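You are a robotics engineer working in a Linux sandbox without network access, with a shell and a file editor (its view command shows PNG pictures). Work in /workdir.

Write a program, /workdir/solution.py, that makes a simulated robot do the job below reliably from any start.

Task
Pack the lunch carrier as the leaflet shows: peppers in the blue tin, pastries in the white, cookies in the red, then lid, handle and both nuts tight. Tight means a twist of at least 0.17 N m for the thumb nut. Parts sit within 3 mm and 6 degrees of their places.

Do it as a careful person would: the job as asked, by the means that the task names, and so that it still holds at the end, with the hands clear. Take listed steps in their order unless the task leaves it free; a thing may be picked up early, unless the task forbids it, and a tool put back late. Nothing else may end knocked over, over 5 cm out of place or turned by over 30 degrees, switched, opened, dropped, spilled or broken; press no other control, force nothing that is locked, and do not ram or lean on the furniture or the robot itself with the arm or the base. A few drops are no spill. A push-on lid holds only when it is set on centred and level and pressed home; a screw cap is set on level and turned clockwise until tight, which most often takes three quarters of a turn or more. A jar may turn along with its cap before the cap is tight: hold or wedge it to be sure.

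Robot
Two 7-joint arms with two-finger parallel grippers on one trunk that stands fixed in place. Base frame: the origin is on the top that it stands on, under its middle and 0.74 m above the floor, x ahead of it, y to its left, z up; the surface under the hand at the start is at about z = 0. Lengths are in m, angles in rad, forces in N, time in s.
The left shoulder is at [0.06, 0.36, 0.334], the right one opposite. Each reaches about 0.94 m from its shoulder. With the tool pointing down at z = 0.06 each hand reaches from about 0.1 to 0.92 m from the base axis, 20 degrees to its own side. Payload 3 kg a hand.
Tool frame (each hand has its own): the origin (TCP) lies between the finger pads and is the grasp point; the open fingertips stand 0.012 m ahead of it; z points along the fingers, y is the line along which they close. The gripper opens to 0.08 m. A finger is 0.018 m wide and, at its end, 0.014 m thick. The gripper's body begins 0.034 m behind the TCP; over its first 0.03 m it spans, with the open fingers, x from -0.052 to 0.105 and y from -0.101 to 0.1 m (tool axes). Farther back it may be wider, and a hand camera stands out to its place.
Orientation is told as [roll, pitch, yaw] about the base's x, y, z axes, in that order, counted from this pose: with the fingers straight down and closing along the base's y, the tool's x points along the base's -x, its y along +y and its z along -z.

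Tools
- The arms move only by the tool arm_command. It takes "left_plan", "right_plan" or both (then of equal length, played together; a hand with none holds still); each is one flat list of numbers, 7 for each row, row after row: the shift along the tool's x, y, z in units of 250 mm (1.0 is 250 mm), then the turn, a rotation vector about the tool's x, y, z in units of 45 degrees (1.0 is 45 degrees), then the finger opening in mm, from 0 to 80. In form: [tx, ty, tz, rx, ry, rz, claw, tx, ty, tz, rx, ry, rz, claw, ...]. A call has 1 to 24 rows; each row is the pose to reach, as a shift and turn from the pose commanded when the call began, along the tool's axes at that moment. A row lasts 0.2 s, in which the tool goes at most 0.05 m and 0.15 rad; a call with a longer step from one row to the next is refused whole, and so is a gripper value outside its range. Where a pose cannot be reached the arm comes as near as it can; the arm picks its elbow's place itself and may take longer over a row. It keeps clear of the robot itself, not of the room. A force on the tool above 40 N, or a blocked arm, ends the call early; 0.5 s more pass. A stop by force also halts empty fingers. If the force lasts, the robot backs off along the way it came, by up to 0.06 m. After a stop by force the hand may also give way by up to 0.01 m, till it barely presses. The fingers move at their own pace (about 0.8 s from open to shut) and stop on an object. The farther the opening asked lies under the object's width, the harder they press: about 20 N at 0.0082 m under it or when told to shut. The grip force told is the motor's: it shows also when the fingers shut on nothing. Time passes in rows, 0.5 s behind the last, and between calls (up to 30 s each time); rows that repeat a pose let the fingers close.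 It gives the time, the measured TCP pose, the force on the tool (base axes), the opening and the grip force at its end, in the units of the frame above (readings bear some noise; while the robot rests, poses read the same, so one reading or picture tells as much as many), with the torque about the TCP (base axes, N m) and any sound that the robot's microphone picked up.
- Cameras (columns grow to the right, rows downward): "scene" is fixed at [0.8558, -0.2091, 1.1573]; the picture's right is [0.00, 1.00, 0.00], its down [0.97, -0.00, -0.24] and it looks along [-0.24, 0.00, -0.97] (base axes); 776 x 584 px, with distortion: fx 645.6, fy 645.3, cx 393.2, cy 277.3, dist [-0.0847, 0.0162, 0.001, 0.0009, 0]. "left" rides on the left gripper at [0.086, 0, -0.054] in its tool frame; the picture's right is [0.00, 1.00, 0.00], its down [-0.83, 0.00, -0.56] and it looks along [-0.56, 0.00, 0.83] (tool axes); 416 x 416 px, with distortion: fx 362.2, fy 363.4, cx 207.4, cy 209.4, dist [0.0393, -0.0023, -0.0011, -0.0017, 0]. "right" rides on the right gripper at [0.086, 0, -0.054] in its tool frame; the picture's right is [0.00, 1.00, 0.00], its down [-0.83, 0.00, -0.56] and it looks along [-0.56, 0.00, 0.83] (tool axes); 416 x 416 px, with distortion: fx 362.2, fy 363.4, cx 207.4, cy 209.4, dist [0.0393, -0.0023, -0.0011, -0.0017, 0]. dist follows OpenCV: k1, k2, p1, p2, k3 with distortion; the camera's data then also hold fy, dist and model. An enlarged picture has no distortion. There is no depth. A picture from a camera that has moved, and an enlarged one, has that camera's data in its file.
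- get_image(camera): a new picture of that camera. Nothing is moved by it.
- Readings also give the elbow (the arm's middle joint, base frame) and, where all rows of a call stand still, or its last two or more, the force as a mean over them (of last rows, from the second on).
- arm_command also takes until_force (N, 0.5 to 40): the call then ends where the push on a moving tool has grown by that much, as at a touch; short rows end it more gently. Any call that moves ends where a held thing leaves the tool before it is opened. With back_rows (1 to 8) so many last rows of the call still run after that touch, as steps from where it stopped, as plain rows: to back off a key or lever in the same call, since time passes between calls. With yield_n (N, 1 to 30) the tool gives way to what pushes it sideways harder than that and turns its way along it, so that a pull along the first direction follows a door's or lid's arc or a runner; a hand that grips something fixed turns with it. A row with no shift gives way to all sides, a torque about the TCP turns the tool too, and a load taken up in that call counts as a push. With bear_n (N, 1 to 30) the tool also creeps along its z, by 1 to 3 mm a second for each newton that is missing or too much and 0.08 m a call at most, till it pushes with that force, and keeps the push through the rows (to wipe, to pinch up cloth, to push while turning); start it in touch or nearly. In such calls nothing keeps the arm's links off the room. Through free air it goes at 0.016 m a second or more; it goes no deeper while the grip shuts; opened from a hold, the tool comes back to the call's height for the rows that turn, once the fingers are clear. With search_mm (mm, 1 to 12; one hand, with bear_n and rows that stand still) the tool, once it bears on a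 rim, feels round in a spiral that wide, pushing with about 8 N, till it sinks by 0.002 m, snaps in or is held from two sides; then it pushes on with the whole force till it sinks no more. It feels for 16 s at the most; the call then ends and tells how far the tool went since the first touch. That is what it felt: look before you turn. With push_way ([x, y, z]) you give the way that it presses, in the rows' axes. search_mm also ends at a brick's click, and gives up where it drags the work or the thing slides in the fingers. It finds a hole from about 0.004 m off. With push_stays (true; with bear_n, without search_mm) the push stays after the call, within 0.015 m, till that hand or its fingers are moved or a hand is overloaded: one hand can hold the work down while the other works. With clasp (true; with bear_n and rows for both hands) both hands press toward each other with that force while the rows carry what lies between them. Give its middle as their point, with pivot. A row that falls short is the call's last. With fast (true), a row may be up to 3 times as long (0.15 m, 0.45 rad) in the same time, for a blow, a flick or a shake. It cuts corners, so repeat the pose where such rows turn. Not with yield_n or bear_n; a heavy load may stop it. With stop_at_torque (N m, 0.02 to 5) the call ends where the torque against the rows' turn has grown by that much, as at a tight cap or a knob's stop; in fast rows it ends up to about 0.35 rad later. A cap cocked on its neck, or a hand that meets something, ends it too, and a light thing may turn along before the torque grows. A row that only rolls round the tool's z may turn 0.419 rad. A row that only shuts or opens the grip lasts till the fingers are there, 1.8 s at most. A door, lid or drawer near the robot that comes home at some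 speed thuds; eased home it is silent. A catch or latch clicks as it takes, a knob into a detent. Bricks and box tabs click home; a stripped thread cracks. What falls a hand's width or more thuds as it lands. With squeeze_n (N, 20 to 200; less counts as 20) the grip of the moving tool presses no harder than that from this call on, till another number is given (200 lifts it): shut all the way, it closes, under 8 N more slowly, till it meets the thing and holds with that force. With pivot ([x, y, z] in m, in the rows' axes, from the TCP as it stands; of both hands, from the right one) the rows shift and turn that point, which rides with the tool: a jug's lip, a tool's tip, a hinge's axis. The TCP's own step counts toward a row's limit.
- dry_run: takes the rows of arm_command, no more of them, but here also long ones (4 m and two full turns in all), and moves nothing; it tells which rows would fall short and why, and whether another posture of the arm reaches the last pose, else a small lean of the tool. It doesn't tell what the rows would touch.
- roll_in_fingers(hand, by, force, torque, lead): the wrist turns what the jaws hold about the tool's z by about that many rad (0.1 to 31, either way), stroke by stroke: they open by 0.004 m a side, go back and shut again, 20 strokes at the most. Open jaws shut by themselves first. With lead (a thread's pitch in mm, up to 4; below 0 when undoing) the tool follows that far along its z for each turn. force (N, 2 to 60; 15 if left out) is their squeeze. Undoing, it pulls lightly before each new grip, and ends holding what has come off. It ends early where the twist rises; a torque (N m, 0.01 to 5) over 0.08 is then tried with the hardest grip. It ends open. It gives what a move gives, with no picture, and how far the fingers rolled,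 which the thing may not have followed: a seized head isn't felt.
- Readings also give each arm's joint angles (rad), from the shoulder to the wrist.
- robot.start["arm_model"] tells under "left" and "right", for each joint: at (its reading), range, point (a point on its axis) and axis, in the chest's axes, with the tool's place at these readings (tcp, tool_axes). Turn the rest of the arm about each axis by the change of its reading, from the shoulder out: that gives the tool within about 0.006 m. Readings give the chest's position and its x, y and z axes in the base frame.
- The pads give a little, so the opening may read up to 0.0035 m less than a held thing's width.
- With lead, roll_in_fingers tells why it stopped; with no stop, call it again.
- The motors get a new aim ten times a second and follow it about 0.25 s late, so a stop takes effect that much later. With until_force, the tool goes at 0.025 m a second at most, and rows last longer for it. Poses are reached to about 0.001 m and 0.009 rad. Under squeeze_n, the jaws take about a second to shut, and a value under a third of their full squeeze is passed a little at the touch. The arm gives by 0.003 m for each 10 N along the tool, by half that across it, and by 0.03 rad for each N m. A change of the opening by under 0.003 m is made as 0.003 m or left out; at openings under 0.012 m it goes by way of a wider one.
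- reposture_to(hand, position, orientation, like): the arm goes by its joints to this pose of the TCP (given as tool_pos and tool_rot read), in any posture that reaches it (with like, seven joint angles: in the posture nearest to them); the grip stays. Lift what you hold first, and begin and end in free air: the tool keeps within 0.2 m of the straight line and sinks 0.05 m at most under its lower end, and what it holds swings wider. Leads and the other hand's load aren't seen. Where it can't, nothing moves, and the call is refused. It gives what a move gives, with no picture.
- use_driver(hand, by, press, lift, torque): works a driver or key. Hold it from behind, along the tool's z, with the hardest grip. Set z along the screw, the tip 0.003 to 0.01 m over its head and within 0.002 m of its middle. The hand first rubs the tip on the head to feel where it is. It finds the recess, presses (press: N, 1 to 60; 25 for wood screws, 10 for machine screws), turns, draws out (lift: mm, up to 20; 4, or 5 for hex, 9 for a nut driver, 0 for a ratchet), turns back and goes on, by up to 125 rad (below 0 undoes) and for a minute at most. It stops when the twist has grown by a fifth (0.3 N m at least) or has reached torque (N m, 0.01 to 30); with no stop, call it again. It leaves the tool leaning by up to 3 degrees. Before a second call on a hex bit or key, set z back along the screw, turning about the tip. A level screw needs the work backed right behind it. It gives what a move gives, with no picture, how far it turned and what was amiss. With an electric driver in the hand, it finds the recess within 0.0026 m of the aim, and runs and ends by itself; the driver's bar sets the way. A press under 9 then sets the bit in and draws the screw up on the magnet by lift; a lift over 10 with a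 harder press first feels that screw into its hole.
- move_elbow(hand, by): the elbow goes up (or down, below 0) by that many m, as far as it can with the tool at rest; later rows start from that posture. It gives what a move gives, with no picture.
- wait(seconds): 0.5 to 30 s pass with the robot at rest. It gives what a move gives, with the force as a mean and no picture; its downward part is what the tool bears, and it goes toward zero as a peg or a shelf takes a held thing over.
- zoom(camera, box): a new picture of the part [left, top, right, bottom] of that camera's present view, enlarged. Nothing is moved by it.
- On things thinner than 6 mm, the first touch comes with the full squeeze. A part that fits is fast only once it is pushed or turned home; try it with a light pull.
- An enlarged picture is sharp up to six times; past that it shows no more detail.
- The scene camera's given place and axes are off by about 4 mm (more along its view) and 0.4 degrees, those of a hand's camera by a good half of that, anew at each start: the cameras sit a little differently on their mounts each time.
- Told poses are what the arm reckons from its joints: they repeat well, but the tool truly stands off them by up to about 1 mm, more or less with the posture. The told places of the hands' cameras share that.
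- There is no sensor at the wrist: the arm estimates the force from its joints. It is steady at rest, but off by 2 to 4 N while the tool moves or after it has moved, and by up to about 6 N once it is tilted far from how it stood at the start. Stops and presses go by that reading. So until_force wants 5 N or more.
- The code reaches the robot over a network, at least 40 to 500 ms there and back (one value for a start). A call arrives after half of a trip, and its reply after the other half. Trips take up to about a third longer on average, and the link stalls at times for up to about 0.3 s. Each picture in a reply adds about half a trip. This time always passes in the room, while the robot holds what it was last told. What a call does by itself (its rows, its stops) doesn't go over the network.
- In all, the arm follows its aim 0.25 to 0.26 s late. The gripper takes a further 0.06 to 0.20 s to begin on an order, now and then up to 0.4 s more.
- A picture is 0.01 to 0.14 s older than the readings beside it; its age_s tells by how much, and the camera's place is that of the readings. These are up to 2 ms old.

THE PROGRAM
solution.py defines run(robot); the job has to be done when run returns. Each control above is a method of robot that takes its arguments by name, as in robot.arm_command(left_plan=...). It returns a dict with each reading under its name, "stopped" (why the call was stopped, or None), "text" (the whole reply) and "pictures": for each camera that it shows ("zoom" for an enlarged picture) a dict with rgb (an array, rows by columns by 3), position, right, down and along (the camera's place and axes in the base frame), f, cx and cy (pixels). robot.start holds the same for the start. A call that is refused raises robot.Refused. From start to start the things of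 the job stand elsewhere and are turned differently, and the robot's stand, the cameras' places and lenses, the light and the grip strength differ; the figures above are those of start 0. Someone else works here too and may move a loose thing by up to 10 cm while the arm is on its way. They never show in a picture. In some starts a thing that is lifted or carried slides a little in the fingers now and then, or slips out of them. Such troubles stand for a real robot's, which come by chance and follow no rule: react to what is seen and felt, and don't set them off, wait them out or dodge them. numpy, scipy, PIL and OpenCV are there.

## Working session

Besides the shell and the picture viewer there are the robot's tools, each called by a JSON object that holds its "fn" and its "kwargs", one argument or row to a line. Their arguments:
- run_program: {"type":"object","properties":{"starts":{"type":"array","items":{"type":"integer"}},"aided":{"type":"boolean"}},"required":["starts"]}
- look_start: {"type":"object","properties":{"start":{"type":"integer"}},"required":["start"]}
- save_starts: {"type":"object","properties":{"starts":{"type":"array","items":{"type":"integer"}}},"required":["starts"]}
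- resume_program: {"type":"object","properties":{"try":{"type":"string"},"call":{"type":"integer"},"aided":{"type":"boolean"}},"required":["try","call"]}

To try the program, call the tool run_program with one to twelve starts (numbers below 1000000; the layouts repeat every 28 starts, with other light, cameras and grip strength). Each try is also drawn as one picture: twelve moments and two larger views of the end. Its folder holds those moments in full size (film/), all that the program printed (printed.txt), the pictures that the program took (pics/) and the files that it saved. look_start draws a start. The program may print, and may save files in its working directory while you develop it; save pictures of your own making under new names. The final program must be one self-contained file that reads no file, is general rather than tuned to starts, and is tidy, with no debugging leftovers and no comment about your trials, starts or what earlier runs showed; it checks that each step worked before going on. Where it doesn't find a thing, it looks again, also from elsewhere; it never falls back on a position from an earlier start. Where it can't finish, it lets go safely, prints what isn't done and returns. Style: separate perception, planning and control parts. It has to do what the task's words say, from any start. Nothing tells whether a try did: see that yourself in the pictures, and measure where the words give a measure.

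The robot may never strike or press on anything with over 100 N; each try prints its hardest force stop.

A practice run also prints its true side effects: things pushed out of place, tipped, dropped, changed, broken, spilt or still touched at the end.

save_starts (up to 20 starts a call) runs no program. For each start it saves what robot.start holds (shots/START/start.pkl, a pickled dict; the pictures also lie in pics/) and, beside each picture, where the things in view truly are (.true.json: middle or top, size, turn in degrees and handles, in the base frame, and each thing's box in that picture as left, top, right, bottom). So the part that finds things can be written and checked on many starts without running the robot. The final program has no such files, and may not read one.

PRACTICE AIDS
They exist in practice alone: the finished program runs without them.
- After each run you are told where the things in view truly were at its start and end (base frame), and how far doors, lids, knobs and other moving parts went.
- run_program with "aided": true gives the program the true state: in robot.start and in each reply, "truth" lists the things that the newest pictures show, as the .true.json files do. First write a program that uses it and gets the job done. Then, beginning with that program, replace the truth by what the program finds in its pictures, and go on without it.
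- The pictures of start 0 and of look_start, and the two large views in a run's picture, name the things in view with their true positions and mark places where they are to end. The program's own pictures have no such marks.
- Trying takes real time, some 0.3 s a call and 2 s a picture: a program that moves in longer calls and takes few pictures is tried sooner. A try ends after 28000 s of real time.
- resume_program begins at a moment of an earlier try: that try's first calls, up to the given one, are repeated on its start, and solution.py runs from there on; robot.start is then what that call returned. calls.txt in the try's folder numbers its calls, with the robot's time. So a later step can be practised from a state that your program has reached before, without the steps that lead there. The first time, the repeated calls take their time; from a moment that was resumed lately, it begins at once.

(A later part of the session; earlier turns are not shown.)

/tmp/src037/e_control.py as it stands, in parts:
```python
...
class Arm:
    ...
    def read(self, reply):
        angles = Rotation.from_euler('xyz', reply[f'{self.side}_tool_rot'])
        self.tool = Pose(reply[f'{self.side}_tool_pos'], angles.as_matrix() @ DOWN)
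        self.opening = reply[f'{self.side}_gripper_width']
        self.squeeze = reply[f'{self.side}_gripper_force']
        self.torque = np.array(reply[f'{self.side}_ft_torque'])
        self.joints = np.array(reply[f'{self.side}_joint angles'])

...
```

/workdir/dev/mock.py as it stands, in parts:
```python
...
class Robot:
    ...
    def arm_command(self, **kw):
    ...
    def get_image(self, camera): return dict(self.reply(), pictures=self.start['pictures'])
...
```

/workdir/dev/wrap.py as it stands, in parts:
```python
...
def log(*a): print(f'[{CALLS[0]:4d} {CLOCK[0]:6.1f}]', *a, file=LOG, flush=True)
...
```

```bash
cd /workdir; sed -n 268,278p runs/037_start107/calls.txt | cut -c1-600; sed -n 456,461p runs/037_start98/calls.txt | cut -c1-300; python3 - <<'EOF'
import glob,re,numpy as np
for kind in ('cookie','pepper'):
  out=[]
  for d in sorted(glob.glob('runs/03[2457]_*')):
    L=open(d+'/log.txt').read().splitlines()
    for i,l in enumerate(L):
        m=re.search(r"load in tool \[(.*?)\] nominal \[(.*?)\] rot \[(.*?)\]",l)
        if m and f'gauge | {kind}' in L[i-1]:
            a,b,r=(np.array(x.split(),float) for x in m.groups())
            w=[re.findall(r' w([\d.]+/[\d.]+)',x)[0] for x in L[i-12:i] if ' arm ' in x]
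            if np.linalg.norm(a-b)>(2.8 if kind=='cookie' else 3.5) or np.linalg.norm(r)>7: print(kind,d[5:],l[:13],(a-b).round(1),r,w[-4:])
            out.append(1)
  print(len(out))
EOF
```

```text
268 518.8 s arm_command
269 521.0 s arm_command
270 522.2 s arm_command
271 522.5 s get_image
272 524.7 s arm_command
273 524.9 s zoom
274 525.2 s get_image
275 529.2 s arm_command
276 530.2 s arm_command
277 530.4 s zoom
278 530.7 s get_image
456 1013.1 s arm_command
457 1015.1 s arm_command
458 1016.4 s arm_command
459 1016.9 s get_image
460 1019.0 s arm_command
461 1019.4 s get_image
cookie 034_start67 [ 303  606.1] [ 3.1 -0.1 -0.4] [-0.18  3.98 -0.13] ['53.6/0.0', '38.8/7.0', '38.8/6.5', '38.8/6.8']
cookie 035_start81 [ 254  459.7] [ 0.6  0.2 -3.7] [ 0.58 -9.42 -0.21] ['53.3/0.0', '38.5/10.8', '38.5/11.5', '38.5/10.9']
cookie 037_start100 [ 322  560.7] [ 2.9  0.  -0.6] [-0.72  3.14  0.32] ['37.8/12.2', '37.8/12.5', '37.8/12.5', '37.8/12.2']
cookie 037_start108 [ 359  685.0] [ 1.6 -0.3  3.3] [0.35 3.82 0.18] ['53.4/0.2', '38.3/10.6', '38.3/10.4', '37.1/5.1']
cookie 037_start108 [ 362  689.3] [ 2.2 -0.7  2.9] [0.4  2.97 0.19] ['38.3/10.6', '38.3/10.4', '37.1/5.1', '37.1/5.7']
cookie 037_start108 [ 404  753.9] [2.  0.1 3.3] [-0.04  2.9   0.16] ['52.5/0.0', '38.6/12.2', '38.6/12.0', '37.1/7.8']
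cookie 037_start108 [ 407  758.0] [1.8 0.  3.4] [0.34 1.7  0.21] ['38.6/12.2', '38.6/12.0', '37.1/7.8', '37.1/6.9']
cookie 037_start112 [ 488  995.5] [-0.   0.2  2.8] [-0.42  3.07 -0.28] ['38.0/8.8', '37.0/6.4', '37.0/6.6', '37.0/6.4']
cookie 037_start90 [ 513 1058.5] [ 2.9  0.1 -5.1] [ 0.47 -8.82 -0.63] ['53.3/0.0', '38.4/15.2', '38.4/15.3', '38.4/15.0']
cookie 037_start90 [ 516 1063.9] [ 2.8  0.1 -5.7] [  0.31 -10.55  -0.64] ['38.4/15.2', '38.4/15.3', '38.4/15.0', '38.4/15.1']
170
pepper 034_start56 [  81  203.2] [-2.1  0.3  3.1] [0.07 0.61 0.16] ['52.0/0.1', '36.7/10.8', '36.7/10.8', '36.7/11.1']
pepper 037_start108 [  88  204.7] [-2.  -0.4  3.1] [0.59 0.45 0.23] ['52.2/0.0', '37.1/10.8', '37.1/10.7', '37.1/11.4']
pepper 037_start87 [  99  208.9] [-3.3 -0.1  1.7] [ 0.08  0.33 -0.18] ['51.7/0.1', '36.7/11.5', '36.7/11.6', '36.7/11.8']
pepper 037_start87 [ 102  216.6] [-2.7 -0.2  2.5] [-0.02  0.6  -0.23] ['36.7/11.5', '36.7/11.6', '36.7/11.8', '36.7/12.5']
190
```

```bash
cd /workdir; cat > dev/r1.py <<'EOF'
import numpy as np
from scipy.spatial.transform import Rotation
CLAW, OPT = 36.0, dict(until_force=6.0)
def run(robot):
    s = robot.start
    R = Rotation.from_euler('xyz', s['left_tool_rot']).as_matrix() @ np.diag([-1., 1, -1])
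    d = np.array([0.5479, -0.1668, 0.1478]) - np.array(s['left_tool_pos'])
    mid = d * (1, 1, 0)
    rows = [[*(R.T @ p / 0.25), 0, 0, 0, CLAW] for p in (mid, mid + (d - mid) / 3, mid + (d - mid) * 2 / 3, d)]
    r = robot.arm_command(left_plan=np.ravel(rows).tolist(), **OPT)
    print(r['time_s'], r['left_tool_pos'], r['left_gripper_width'], r['left_gripper_force'], r['stopped'], [l for l in r['text'].splitlines() if 'heard' in l])
    robot.get_image(camera='left')
EOF
cp dev/r1.py solution.py
```

```text
(no output)
```

{"fn": "resume_program", "kwargs": {
  "try": "runs/037_start107",
  "call": 274,
  "aided": true
}}

```text
start 107: the program ran to its end; ended at 528 s after 2 calls; force stops 0; side effects: hw lunch cookie0 broken; picture: runs/038_start107/film.png
truly, at the start (base frame, m): carrier frame middle [0.529, -0.185, 0.082], turned -2.0 degrees; blue food tin middle [0.614, -0.406, 0.036], turned 83.0 degrees; white food tin middle [0.611, -0.602, 0.03], turned 133.0 degrees; red food tin middle [0.407, -0.379, 0.026], turned 120.0 degrees; stuffed pepper middle [0.666, -0.024, 0.029], turned -122.0 degrees; stuffed pepper middle [0.655, 0.054, 0.029], turned 30.0 degrees; stuffed pepper middle [0.466, 0.284, 0.022], turned -96.0 degrees; stuffed pepper middle [0.547, 0.101, 0.029], turned 20.0 degrees; coiled pastry middle [0.555, -0.015, 0.019], turned 90.0 degrees; coiled pastry middle [0.388, 0.2, 0.019], turned 113.0 degrees; syrup cookie middle [0.488, -0.021, 0.019], turned -80.0 degrees; syrup cookie middle [0.478, 0.058, 0.019], turned 90.0 degrees; syrup cookie middle [0.478, 0.136, 0.019], turned 90.0 degrees; syrup cookie middle [0.526, 0.216, 0.019], turned 55.0 degrees; carrier lid middle [0.393, -0.59, 0.021],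 turned -12.0 degrees; carrier handle middle [0.416, 0.006, 0.03], turned 95.0 degrees
truly, at the end (base frame, m): carrier frame middle [0.529, -0.185, 0.082], turned -2.0 degrees; blue food tin middle [0.529, -0.185, 0.032], turned 179.0 degrees; white food tin middle [0.529, -0.185, 0.076], turned 179.0 degrees; red food tin middle [0.529, -0.185, 0.11], turned -2.0 degrees; syrup cookie middle [-14.1, 16.6, -60.729], turned -111.0 degrees; syrup cookie middle [0.478, 0.058, 0.019], turned 90.0 degrees; syrup cookie middle [0.478, 0.136, 0.019], turned 90.0 degrees; syrup cookie middle [0.526, 0.216, 0.019], turned 55.0 degrees; carrier handle middle [0.416, 0.006, 0.03], turned 94.0 degrees; thumb nut middle [0.613, 0.144, 0.014], turned 79.0 degrees; thumb nut middle [0.61, 0.269, 0.012], turned 171.0 degrees; food board middle [0.52, 0.1, 0.004], turned 90.0 degrees; tin board middle [0.528, -0.488, 0.004], turned 83.0 degrees; lunch carrier leaflet middle [0.22, 0.1, 0.133], turned 89.0 degrees
528.0 [0.5476, -0.1673, 0.1473] 0.0354 2.4 stopped in row 4 (left hand): the held thing left the tool; the commanded pose is now the measured one ['heard: crash']
```

```bash
cd /workdir; ls; cat dev/r1.py
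```

```text
dev
pics
runs
shots
solution.py
src
start0
v
import numpy as np
from scipy.spatial.transform import Rotation
CLAW, OPT = 36.0, dict(until_force=6.0)
def run(robot):
    s = robot.start
    R = Rotation.from_euler('xyz', s['left_tool_rot']).as_matrix() @ np.diag([-1., 1, -1])
    d = np.array([0.5479, -0.1668, 0.1478]) - np.array(s['left_tool_pos'])
    mid = d * (1, 1, 0)
    rows = [[*(R.T @ p / 0.25), 0, 0, 0, CLAW] for p in (mid, mid + (d - mid) / 3, mid + (d - mid) * 2 / 3, d)]
    r = robot.arm_command(left_plan=np.ravel(rows).tolist(), **OPT)
    print(r['time_s'], r['left_tool_pos'], r['left_gripper_width'], r['left_gripper_force'], r['stopped'], [l for l in r['text'].splitlines() if 'heard' in l])
    robot.get_image(camera='left')
```

```bash
cd /workdir; cat src/e_control.py
```

```text
# ======================================================================================================
# Control: routes to arm commands
# ======================================================================================================

ROWS_PER_CALL = 24
TOUCH, PUSH = 6.0, 12.0  # newtons
TIGHT = 0.17  # newton metres
NUT_SQUEEZE = 23  # newtons: the pads then slip on a nut that is tight, before the carrier turns along
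TWIST_STEP = 5 * DEG
NUT_FLATS = 22.7 * MM  # the width of a nut across its flats
OFF_NUT = (HOLDS['nut'].width + 6) * MM  # the opening at which the fingers pass round a nut
PARKING = {'left': (0.48, 0.5, 0.36), 'right': (0.43, -0.65, 0.36)}  # beside the work, in free air
HOVER = (ROD_TOP + 14) * MM  # the height of a part's base over the carrier, before it goes down


class Mishap(Exception):
    """A step did not go as planned."""


class Arm:
    """One arm: its latest readings, its camera and what it carries."""

    def __init__(self, robot, side):
        self.robot, self.side = robot, side
        self.sign = 1 if side == 'left' else -1
        self.shoulder = np.array(robot.start['chest position']) + robot.start['arm_model'][side]['point'][0]
        self.lens = robot.start['pictures'][side]
        self.parking = Pose(PARKING[side], DOWN)
        self.mount = None  # the correction of the camera's told place, once it is calibrated
        self.other = None
        self.load = None  # the carried body, with its pose in the tool frame
        self.transfer = None  # how it was taken
        self.nut_squeeze = NUT_SQUEEZE  # what must be asked for to get that squeeze
        self.squint = 0.0  # how far off the middle of the fingers the camera sees a nut that they hold
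        self.read(robot.start)
        self.aim, self.claw = self.tool, self.opening  # what the arm and the fingers were last told

    def read(self, reply):
        angles = Rotation.from_euler('xyz', reply[f'{self.side}_tool_rot'])
        self.tool = Pose(reply[f'{self.side}_tool_pos'], angles.as_matrix() @ DOWN)
        self.opening = reply[f'{self.side}_gripper_width']
        self.squeeze = reply[f'{self.side}_gripper_force']
        self.torque = np.array(reply[f'{self.side}_ft_torque'])
        self.joints = np.array(reply[f'{self.side}_joint angles'])

    @property
    def carried(self):
        return self.load and self.load.at(self.tool @ self.load.pose)

    @property
    def pinching(self):
        """Whether the fingers have stopped on something."""
        return self.squeeze > 1.5 and self.opening > self.claw + 0.5 * MM

    @property
    def firmness(self):
        """How firmly the load's pose in the fingers is known."""
        return belief((2.5, 0.6, 2.5), (1.5, 2 if self.load.kind in FOODS else 4, 2), self.tool.R)

    def pause(self, seconds):
        self.read(self.robot.wait(seconds=seconds))

    def hold(self, body):
        self.load = body.at(self.tool.inverse() @ body.pose)

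    def bringing(self, target):
        """The tool pose that brings the load to a pose. A round load keeps the spin at which it was taken."""
        return target @ self.load.pose.inverse()

    def posture(self, tool):
        return Posture(self.shoulder, self.sign, tool)

    def hull(self, tool):
        """Points all over the hand and its load, and under the arm's links."""
        points = [tool(hand_skin(max(self.opening, self.claw))), self.posture(tool).skin]
        return np.vstack(points + ([tool(self.load.skin)] if self.load else []))

    def swing(self, goal):
        """By how much the heading must change on the way to the goal, keeping within the wrist's range."""
        sideways = wrap(bearing(goal.p - self.shoulder) - bearing(self.aim.p - self.shoulder))
        rough = self.sign * (self.posture(goal).joints[6] - self.joints[6]) + sideways
        return rough + wrap(heading_of(goal) - heading_of(self.aim) - rough)

    def is_at(self, goal, distance=6 * MM, angle=2 * DEG):
        return all(np.less(self.tool.gap(goal), (distance, angle)))

    def plan(self, route):
        """A route's poses as rows, counted from the last aim. A number in a route sets the fingers."""
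        rows, back, pose, claw, spin = [], self.aim.inverse(), self.aim, self.claw, np.zeros(3)
        for item in route:
            pose, claw = (item, claw) if isinstance(item, Pose) else (pose, item)
            step = back @ pose
            short = turn_vector(step.R)
            spin = min(short, short - 2 * np.pi * unit(short), key=lambda option: np.linalg.norm(option - spin))
            rows.append([*step.p / 0.25, *spin / (45 * DEG), float(np.clip(claw / MM, 0, 80))])
        return rows

    def reaches(self, goal):
        """Whether the arm can get over a pose and then down to it."""
        lead = Pose((*goal.p[:2], max(goal.p[2] + 0.05, 0.21)), goal.R)
        route = [self.posture(pose).eased for pose in sweep(self.tool, lead, self.swing(lead), 10)[1:-1]] + [lead, goal]
        reply = self.robot.dry_run(**{f'{self.side}_plan': np.ravel(self.plan(route)).tolist()})
        return 'fall short' not in reply['text']

    @property
    def wound(self):
        """Whether the upper arm has turned half round, as it may when it passes the vertical."""
        return abs(self.joints[2]) > np.pi / 2

    def raise_elbow(self):
        """The elbow drifts to the side as the hand moves. Bring it back up, where the plans expect it.

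        An upper arm that leans back has to be held closer to that, or it winds round on its way forward.
        """
        for _ in range(3):
            aside = abs(np.sin(self.joints[1]) * np.sin(self.joints[2]))
            if aside > (0.28 if self.joints[1] > 0 else 0.18) and not self.wound:
                self.read(self.robot.move_elbow(hand=self.side, by=0.3))

    def reposture(self, goal):
        """Go by the joints to a pose with the fingers down, in the posture that the plans expect."""
        self.read(self.robot.reposture_to(hand=self.side, position=goal.p.tolist(), orientation=[0, 0, heading_of(goal)],
                                          like=self.posture(goal).joints.tolist()))
        self.aim = self.tool

    def run(self, route, **options):
        """Play a route. Returns why it was stopped, if it was."""
        return play({self: route}, **options)

    def go(self, *goals, pace=1.0, **options):
        """Go straight through some poses. Returns why the move was stopped, if it was."""
        for _ in range(3):
            stopped = self.run(straight(self.aim, *goals, pace=pace), **options)
            if not slipped(stopped):
                return stopped
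            goals = goals[-1:]
        raise Mishap('the grip does not hold')

    def rise(self, height, pace=1.0):
        if self.go(self.aim.raised(height), pace=pace):
            raise Mishap('the hand is held down')

    def clear_off(self):
        """Go straight up until the load is higher than the rods, or the empty hand higher than the whole carrier."""
        missing = (HOVER if self.load else HOVER + 25 * MM) - self.hull(self.tool)[:, 2].min()
        if missing > 2 * MM:
            self.rise(missing)

    def feel(self, *goals, force=TOUCH):
        """Go straight through some poses, slowly. Returns whether a touch of that force ended the move."""
        return bool(self.go(*goals, pace=0.5, until_force=force))

    def grip(self, kind):
        """Close on a part. Food is held by the opening alone, which is asked for again where the fingers overshoot."""
        claw = HOLDS[kind].claw * MM
        for _ in range(3):
            if not self.run([claw], squeeze_n=20 if kind in FOODS else 200) and self.opening > claw - 1.5 * MM:
                break

    def let_go(self, opening):
        self.run([opening])
        self.load = self.transfer = None

    def leave(self, opening):
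        self.let_go(opening)
        self.clear_off()

    def roll(self, angle):
        """Rows that only turn the tool about its own axis; clockwise, seen from above, for a positive angle."""
        count = int(abs(angle) / ROW_ROLL) + 1
        return [self.aim.spun(angle * (k + 1) / count) for k in range(count)]

    def roll_to(self, pose):
        return self.roll(turn_vector(self.aim.R.T @ pose.R)[2])

    def work_nut(self, route, **options):
        """Play a route that must leave a nut between the fingers."""
        if self.run(route, **options) or not self.pinching or self.opening < NUT_FLATS - MM:
            raise Mishap('the nut is not between the fingers')

    def regrip(self, middle):
        """Let go of a nut, turn back to where a stroke begins, and take hold of it again."""
        rows = self.roll_to(middle.spun(-STROKE / 2))
        self.work_nut([OFF_NUT, *rows, rows[-1], 0.0], squeeze_n=self.nut_squeeze)
        self.nut_squeeze = float(np.clip(self.nut_squeeze + 0.3 * (NUT_SQUEEZE - self.squeeze), 20, NUT_SQUEEZE + 6))

    def stroke(self, middle, legs=(STROKE,)):
        """Take a new hold of a nut and turn it clockwise.

        Returns whether it was felt to slip: its flats and corners then change the opening from one leg to the next.
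        """
        self.regrip(middle)
        openings = [self.opening]
        for leg in legs:
            self.work_nut(self.roll(leg))
            openings.append(self.opening)
        return np.ptp(openings) > 0.2 * MM

    def twist(self, middle):
        """Turn a nut in small steps until it begins to force the fingers off its flats.

        Returns the torque that it bears then, read against open fingers.
        """
        self.regrip(middle)
        narrowest = self.opening
        for _ in range(int(STROKE / TWIST_STEP)):
            self.work_nut([self.aim.spun(TWIST_STEP)])
            narrowest = min(narrowest, self.opening)
            if narrowest + 0.2 * MM < self.opening and narrowest < NUT_FLATS + 0.5 * MM:
                break
        held = self.torque[2]
        self.let_go(OFF_NUT)
        return held - self.torque[2]

    def blinds(self):
        return [(solid, pose, 2 * MM) for solid, pose in hand_pieces(self.tool, self.opening)]

    def look(self, centre=None, radius=None):
        """A picture from the hand's camera; enlarged round a ball, if one is given."""
        if centre is None:
            picture = self.robot.get_image(camera=self.side)['pictures'][self.side]
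        else:
            seen = (self.tool @ CAMERA @ (self.mount or Pose())).inverse()(centre)
            depth, edge = max(seen[2], 0.03), min(self.lens['rgb'].shape[:2])
            half = np.clip(self.lens['f'] * radius / depth * np.linalg.norm(seen) / depth, edge / 12, edge / 2)
            middle = np.clip(seen[:2] / depth * self.lens['f'] + (self.lens['cx'], self.lens['cy']), half, edge - half)
            box = np.r_[middle - half, middle + half].round().astype(int).tolist()
            picture = self.robot.zoom(camera=self.side, box=box)['pictures']['zoom']
        return View(picture, self.mount, self.blinds()[:2 * len(FINGER)] + self.other.blinds())


def slipped(stopped):
    """Whether a call ended because the grip went slack. A light grip does that without losing its load, too."""
    return 'left the tool' in (stopped or '')


def play(routes, **options):
    """Play one call's worth of the routes of one or both arms together. Returns why it was stopped, if it was."""
    plans = {arm: arm.plan(route[:ROWS_PER_CALL]) for arm, route in routes.items()}
    count = max(map(len, plans.values()))
    flat = {f'{arm.side}_plan': np.ravel(rows + rows[-1:] * (count - len(rows))).tolist() for arm, rows in plans.items()}
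    reply = next(iter(plans)).robot.arm_command(**flat, **options)
    for arm, rows in plans.items():
        arm.read(reply)
        arm.other.read(reply)
        last = np.array(rows[-1])
        arm.aim, arm.claw = arm.aim @ Pose(last[:3] * 0.25, turn(last[3:6], 45 * DEG)), last[6] * MM
        on_course = not reply['stopped'] and arm.is_at(arm.aim, 2 * MM, DEG)
        arm.aim = arm.aim.toward(arm.tool, 0.35 if on_course else 1)  # the joints move in steps, so readings scatter
    return reply['stopped']


# ======================================================================================================
# Control: what the two arms do together, guided by their cameras
# ======================================================================================================

TOURS = (  # what the left and the right camera look at: x, y, the distance, and the slant in degrees
    [((0.48, 0.15, 0.56, 15), (0.46, -0.42, 0.60, 22)), ((0.52, 0.25, 0.45, 0), (0.48, -0.28, 0.52, 0)),
     ((0.52, 0.03, 0.45, 0), (0.50, -0.52, 0.52, 0))],
    [((0.62, 0.00, 0.45, 15), (0.58, -0.60, 0.50, 15)), ((0.60, 0.40, 0.45, 15), (0.55, -0.20, 0.45, 15)),
     ((0.42, 0.35, 0.50, 0), (0.34, -0.30, 0.50, 0))],
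)


class Crew:
    """Both arms, and what they know of the table."""

    def __init__(self, robot):
        self.robot = robot
        self.left, self.right = self.arms = Arm(robot, 'left'), Arm(robot, 'right')
        self.left.other, self.right.other = self.right, self.left
        self.table = Table()
        self.tried = []  # the ways in which the present step has been set about
        self.trail = []  # points along the way of the part that was last lost from the fingers

    def advance(self, goals):
        """Take one or both hands through free air toward their goals, as far as one call goes."""
        terrain = Terrain(self.table.bodies(), 15 * MM)
        stopped = play({arm: transit(arm, goal, terrain) for arm, goal in goals.items()})
        if stopped and not slipped(stopped):
            raise Mishap(f'a move was stopped: {stopped}')
        for arm in goals:
            if stopped and arm.load:
                self.check_load(arm)
            arm.raise_elbow()

    def unwind(self, arm):
        """Turn an upper arm back, in the free air of its parking place. The robot may need several goes to find a way."""
        for _ in range(3):
            if not arm.is_at(arm.parking, 50 * MM, 20 * DEG):
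                self.advance({arm: arm.parking})
        for _ in range(12):
            if arm.wound:
                with contextlib.suppress(self.robot.Refused):
                    arm.reposture(arm.parking)

    def travel(self, goals):
        """Take one or both hands to their goals."""
        for _ in range(6):
            for arm in goals:
                if arm.wound:
                    self.unwind(arm)
            remaining = {arm: goal for arm, goal in goals.items() if not arm.is_at(goal, 3 * MM, DEG)}
            if not remaining:
                return
            self.advance(remaining)
        if not all(arm.is_at(goal, 15 * MM, 4 * DEG) for arm, goal in goals.items()):
            raise Mishap('a hand did not get to its goal')

    def posts(self, arm):
        """Two poses from which a hand can watch the other one work on the carrier, the nearer one first."""
        return viewpoints([arm], self.table.bodies(), self.table.frame.pose.p + Z * ROD_TOP * MM, 0.42, 60,
                          -arm.sign * np.array([90, 100, 110]), (-30, 30))[1]

    def make_way(self, arm, points):
        """Take the other hand out of the way of this one, which is going to work at some points."""
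        def clear(pose):
            return all(arm.sign * (point - pose.p)[1] > 0.08 and np.linalg.norm((point - pose.p)[:2]) > 0.24 for point in points)

        if not clear(arm.other.tool):
            self.travel({arm.other: next(filter(clear, self.posts(arm.other)), arm.other.parking)})

    def watch(self, arm, centre, radius, count):
        """Pictures from one or both of an arm's watch posts."""
        views = []
        for post in self.posts(arm)[:count]:
            if not arm.is_at(post, 20 * MM, 4 * DEG):
                self.travel({arm: post})
            views.append(arm.look(centre, radius))
        return views

    def survey(self):
        """Look the table over, from a second set of places too if need be, and find everything anew."""
        shots = []
        for tour in TOURS:
            for stop in tour:
                self.travel({arm: eye_pose(np.array([x, y, 0]), distance, 0, slant * DEG)
                             for arm, (x, y, distance, slant) in zip(self.arms, stop)})
                shots += [(arm, arm.look()) for arm in self.arms]
            views = [view for _, view in shots]
            furnished = self.table.locate_fixtures(views)
            if self.table.locate_carrier(views):
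                for arm, view in shots:
                    view.mount = arm.mount or self.calibrate(arm)
                if self.table.locate_parts(views) and furnished:
                    return
        if not self.table.carrier:
            raise Mishap('the frame is not to be seen')

    def calibrate(self, arm):
        """Find how a camera sits on its mount, by looking at the frame from three sides."""
        frame, views = self.table.frame, []
        self.make_way(arm, [frame.centre + 0.2 * side * Y for side in SIDES])
        ahead = bearing(frame.centre - arm.shoulder) / DEG
        for pose in viewpoints([arm], self.table.bodies(), frame.centre, 0.27, 34, ahead + np.arange(-40, 41, 20), (80, 0, -80))[1]:
            self.travel({arm: pose})
            views.append(arm.look(frame.centre, 0.115))
        fit_well([frame], views, [RESTING], 6 * MM, calibrate=True)
        if frame.quality < PRESENT:
            raise Mishap('the frame is not where it was seen')
        arm.mount = views[0].mount
        return arm.mount

    def look_round(self, centre, distance):
        """Two pictures of a spot from above, taken from two sides."""
        arms = sorted(self.arms, key=lambda arm: np.linalg.norm(centre - arm.shoulder))
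        arm, poses = viewpoints(arms, self.table.bodies(), centre, distance, 35, range(0, 360, 10), (-40, 40))
        self.make_way(arm, [pose.p for pose in poses])
        views = []
        for pose in poses:
            self.travel({arm: pose})
            views.append(arm.look())
        return views

    def look_in(self, arm, place, tin):
        """Two pictures of a place in a tin: from where the hand is, and from about a quarter turn further round."""
        views = [arm.look(tin.centre, 0.085)]
        distance, headings = (HOVER + 0.1 - place[2]) / np.cos(22 * DEG), heading_of(arm.tool) / DEG + np.array([-75, 75])
        self.travel({arm: viewpoints([arm], self.table.bodies(), place, distance, 22, headings)[1][0]})
        return views + [arm.look(tin.centre, 0.085)]

    def inspect(self, body):
        """Look at a loose part, or round where it lay, and note how it lies now."""
        found = self.table.locate_part(self.look_round(body.centre, 0.24 + body.shape.radius), body.kind, body.centre, but=body)
        if not found:
            self.table.loose.remove(body)
            self.table.phantoms.append(body)
            raise Mishap(f'the {body.kind} is not where it was seen')
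        body.pose, body.quality = found.pose, found.quality

    def choose(self, body, grips, targets, **options):
        """The best way to bring a body to one of the targets that an arm can really go, if there is any."""
        favourite = self.right if body.kind in (*TIN_HEIGHT, 'lid') else self.left
        verdicts = {}

        def within_reach(way, pose):
            key = (way.arm, *pose.p.round(4), *pose.R.round(3).ravel())
            if key not in verdicts and len(verdicts) < 40:
                self.make_way(way.arm, [way.pick.p, way.target.p])
                verdicts[key] = way.arm.reaches(pose)
            return verdicts.get(key)

        ways = transfers((favourite, favourite.other), body, grips, targets, self.table.bodies(but=body), self.tried, **options)
        return next((way for way in ways if within_reach(way, way.release) and within_reach(way, way.pick)), None)

    def pick(self, body, way):
        """Take a part up. Returns False, with its pose corrected, if it doesn't lie as was thought."""
        arm, grip = way.arm, way.grip
        lead = (70 if body.kind in TIN_HEIGHT else 45) * MM
        self.make_way(arm, [way.pick.p])
        arm.claw = grip.wide
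        self.travel({arm: way.pick.raised(lead)})
        others = [other for other in self.table.bodies(but=body) if other not in self.table.fixtures]
        mats = None if self.table.lodges(body) else self.table.mats
        seen = refit(body.at(way.origin), [arm.look()], mats, others, least_paint=SHADED)
        if seen.quality < PRESENT:
            self.tried.append(way)
            self.inspect(body)
            return False
        body.pose, pick = seen.pose, seen.pose @ grip.pose
        if any(np.greater(pick.gap(way.pick), (7 * MM, 10 * DEG))):
            return False
        self.tried.append(way)
        if Terrain(self.table.bodies(but=body), MM).gap(pick(hand_skin(grip.wide))) < 0:
            return False
        if arm.feel(pick.raised(lead - 15 * MM), pick):
            raise Mishap(f'the fingers met something on their way down to the {body.kind}')
        arm.grip(body.kind)
        self.table.loose.remove(body)
        arm.hold(seen.at(seen.pose.shifted(arm.tool.R[:, 1] * ((arm.tool.p - pick.p) @ arm.tool.R[:, 1]))))
        arm.transfer = Transfer(arm, grip, seen.pose, way.target)
        arm.rise(25 * MM, pace=0.4)
        self.check_load(arm)
        return True

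    def holds(self, arm):
        """Whether the load is still in the fingers; how it sits there is noted. Food may be held too lightly to be felt."""
        held, view = arm.carried, arm.look()
        fit_well([held], [view], [arm.firmness], 4 * MM)
        seen = shows(held, [view], least_paint=SHADED)
        if seen:
            arm.hold(held)
        if held.kind in FOODS:
            return seen or arm.pinching
        if not arm.pinching:
            arm.pause(1.0)
        return arm.pinching

    def check_load(self, arm):
        """See that the load is still in the fingers. Returns by what angle it has turned in them."""
        before = arm.load
        if not self.holds(arm):
            raise Mishap(f'the {before.kind} is not in the fingers')
        return before.pose.gap(arm.load.pose)[1]

    def set_down(self, arm, target):
        """Stand the load on the table."""
        self.make_way(arm, [target.p])
        self.travel({arm: arm.bringing(target).raised(25 * MM)})
        arm.feel(arm.bringing(target).raised(MM))
        self.table.loose.append(arm.load.at(target))
        arm.let_go(arm.transfer.grip.wide)
        arm.rise(40 * MM)

    def free_hands(self):
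        """Put back what a hand holds, and take both hands up and away from what they were at."""
        for arm in self.arms:
            if arm.load:
                arm.clear_off()
                if self.holds(arm):
                    self.set_down(arm, return_pose(arm, self.table))
                else:
                    self.trail = np.linspace(arm.carried.centre, arm.transfer.origin.p, 3) * (1, 1, 0)
            if arm.load or arm.pinching:
                arm.let_go(arm.opening + 4 * MM)
            arm.clear_off()

    def offset_of(self, arm, nut):
        """How far off the middle of the fingers the hand's camera sees a nut, along the line in which they close."""
        view, seen = arm.look(), nut.at(Pose((*arm.tool.p[:2], nut.pose.p[2])))
        fit_well([seen], [view], [belief((2.5, 2.5, 0.3), 0.01)], 3 * MM, self.table.bodies(but=nut))
        if seen.quality < PRESENT:
            raise Mishap('the nut is not between the fingers')
        return (seen.pose.p - view.slip - arm.tool.p) @ arm.tool.R[:, 1]

    def centre_on(self, arm, nut, middle):
        """Bring the open fingers back round a nut's axis, lest their strokes drag the carrier about.

        The hand's camera tells best how the nut stands between the fingers, so it looks from both ends of a stroke.
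        """
        if arm.pinching:
            arm.squint = self.offset_of(arm, nut)
        for end in (STROKE / 2, -STROKE / 2):
            if arm.run([OFF_NUT, *arm.roll_to(middle.spun(end))]):
                raise Mishap('the fingers met something beside a nut')
            arm.go(arm.aim.shifted(arm.tool.R[:, 1] * (self.offset_of(arm, nut) - arm.squint)))

    def track(self, base, seen, views, scenery):
        """Take note of where a part of the carrier has been seen."""
        if seen.quality < PRESENT or not turned_right(seen, views, scenery):
            raise Mishap('the carrier is not where it was seen')
        self.table.follow(base, seen.pose)

    def gauge(self, arm, views, base):
        """Measure the load and a part of the carrier in the same pictures, so that the cameras' errors cancel."""
        held, seen = arm.carried, base.at(base.pose)
        scenery = [body for body in self.table.carrier if body is not base]
        fit_well([held, seen], views, [arm.firmness, STANDING], 3.5 * MM, scenery)
        self.track(base, seen, views, [held, *scenery])
        if not shows(held, views, [seen, *scenery], SHADED) or not turned_right(held, views, [seen, *scenery]):
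            raise Mishap(f'the {held.kind} is not held as was thought')
        arm.hold(held)
```

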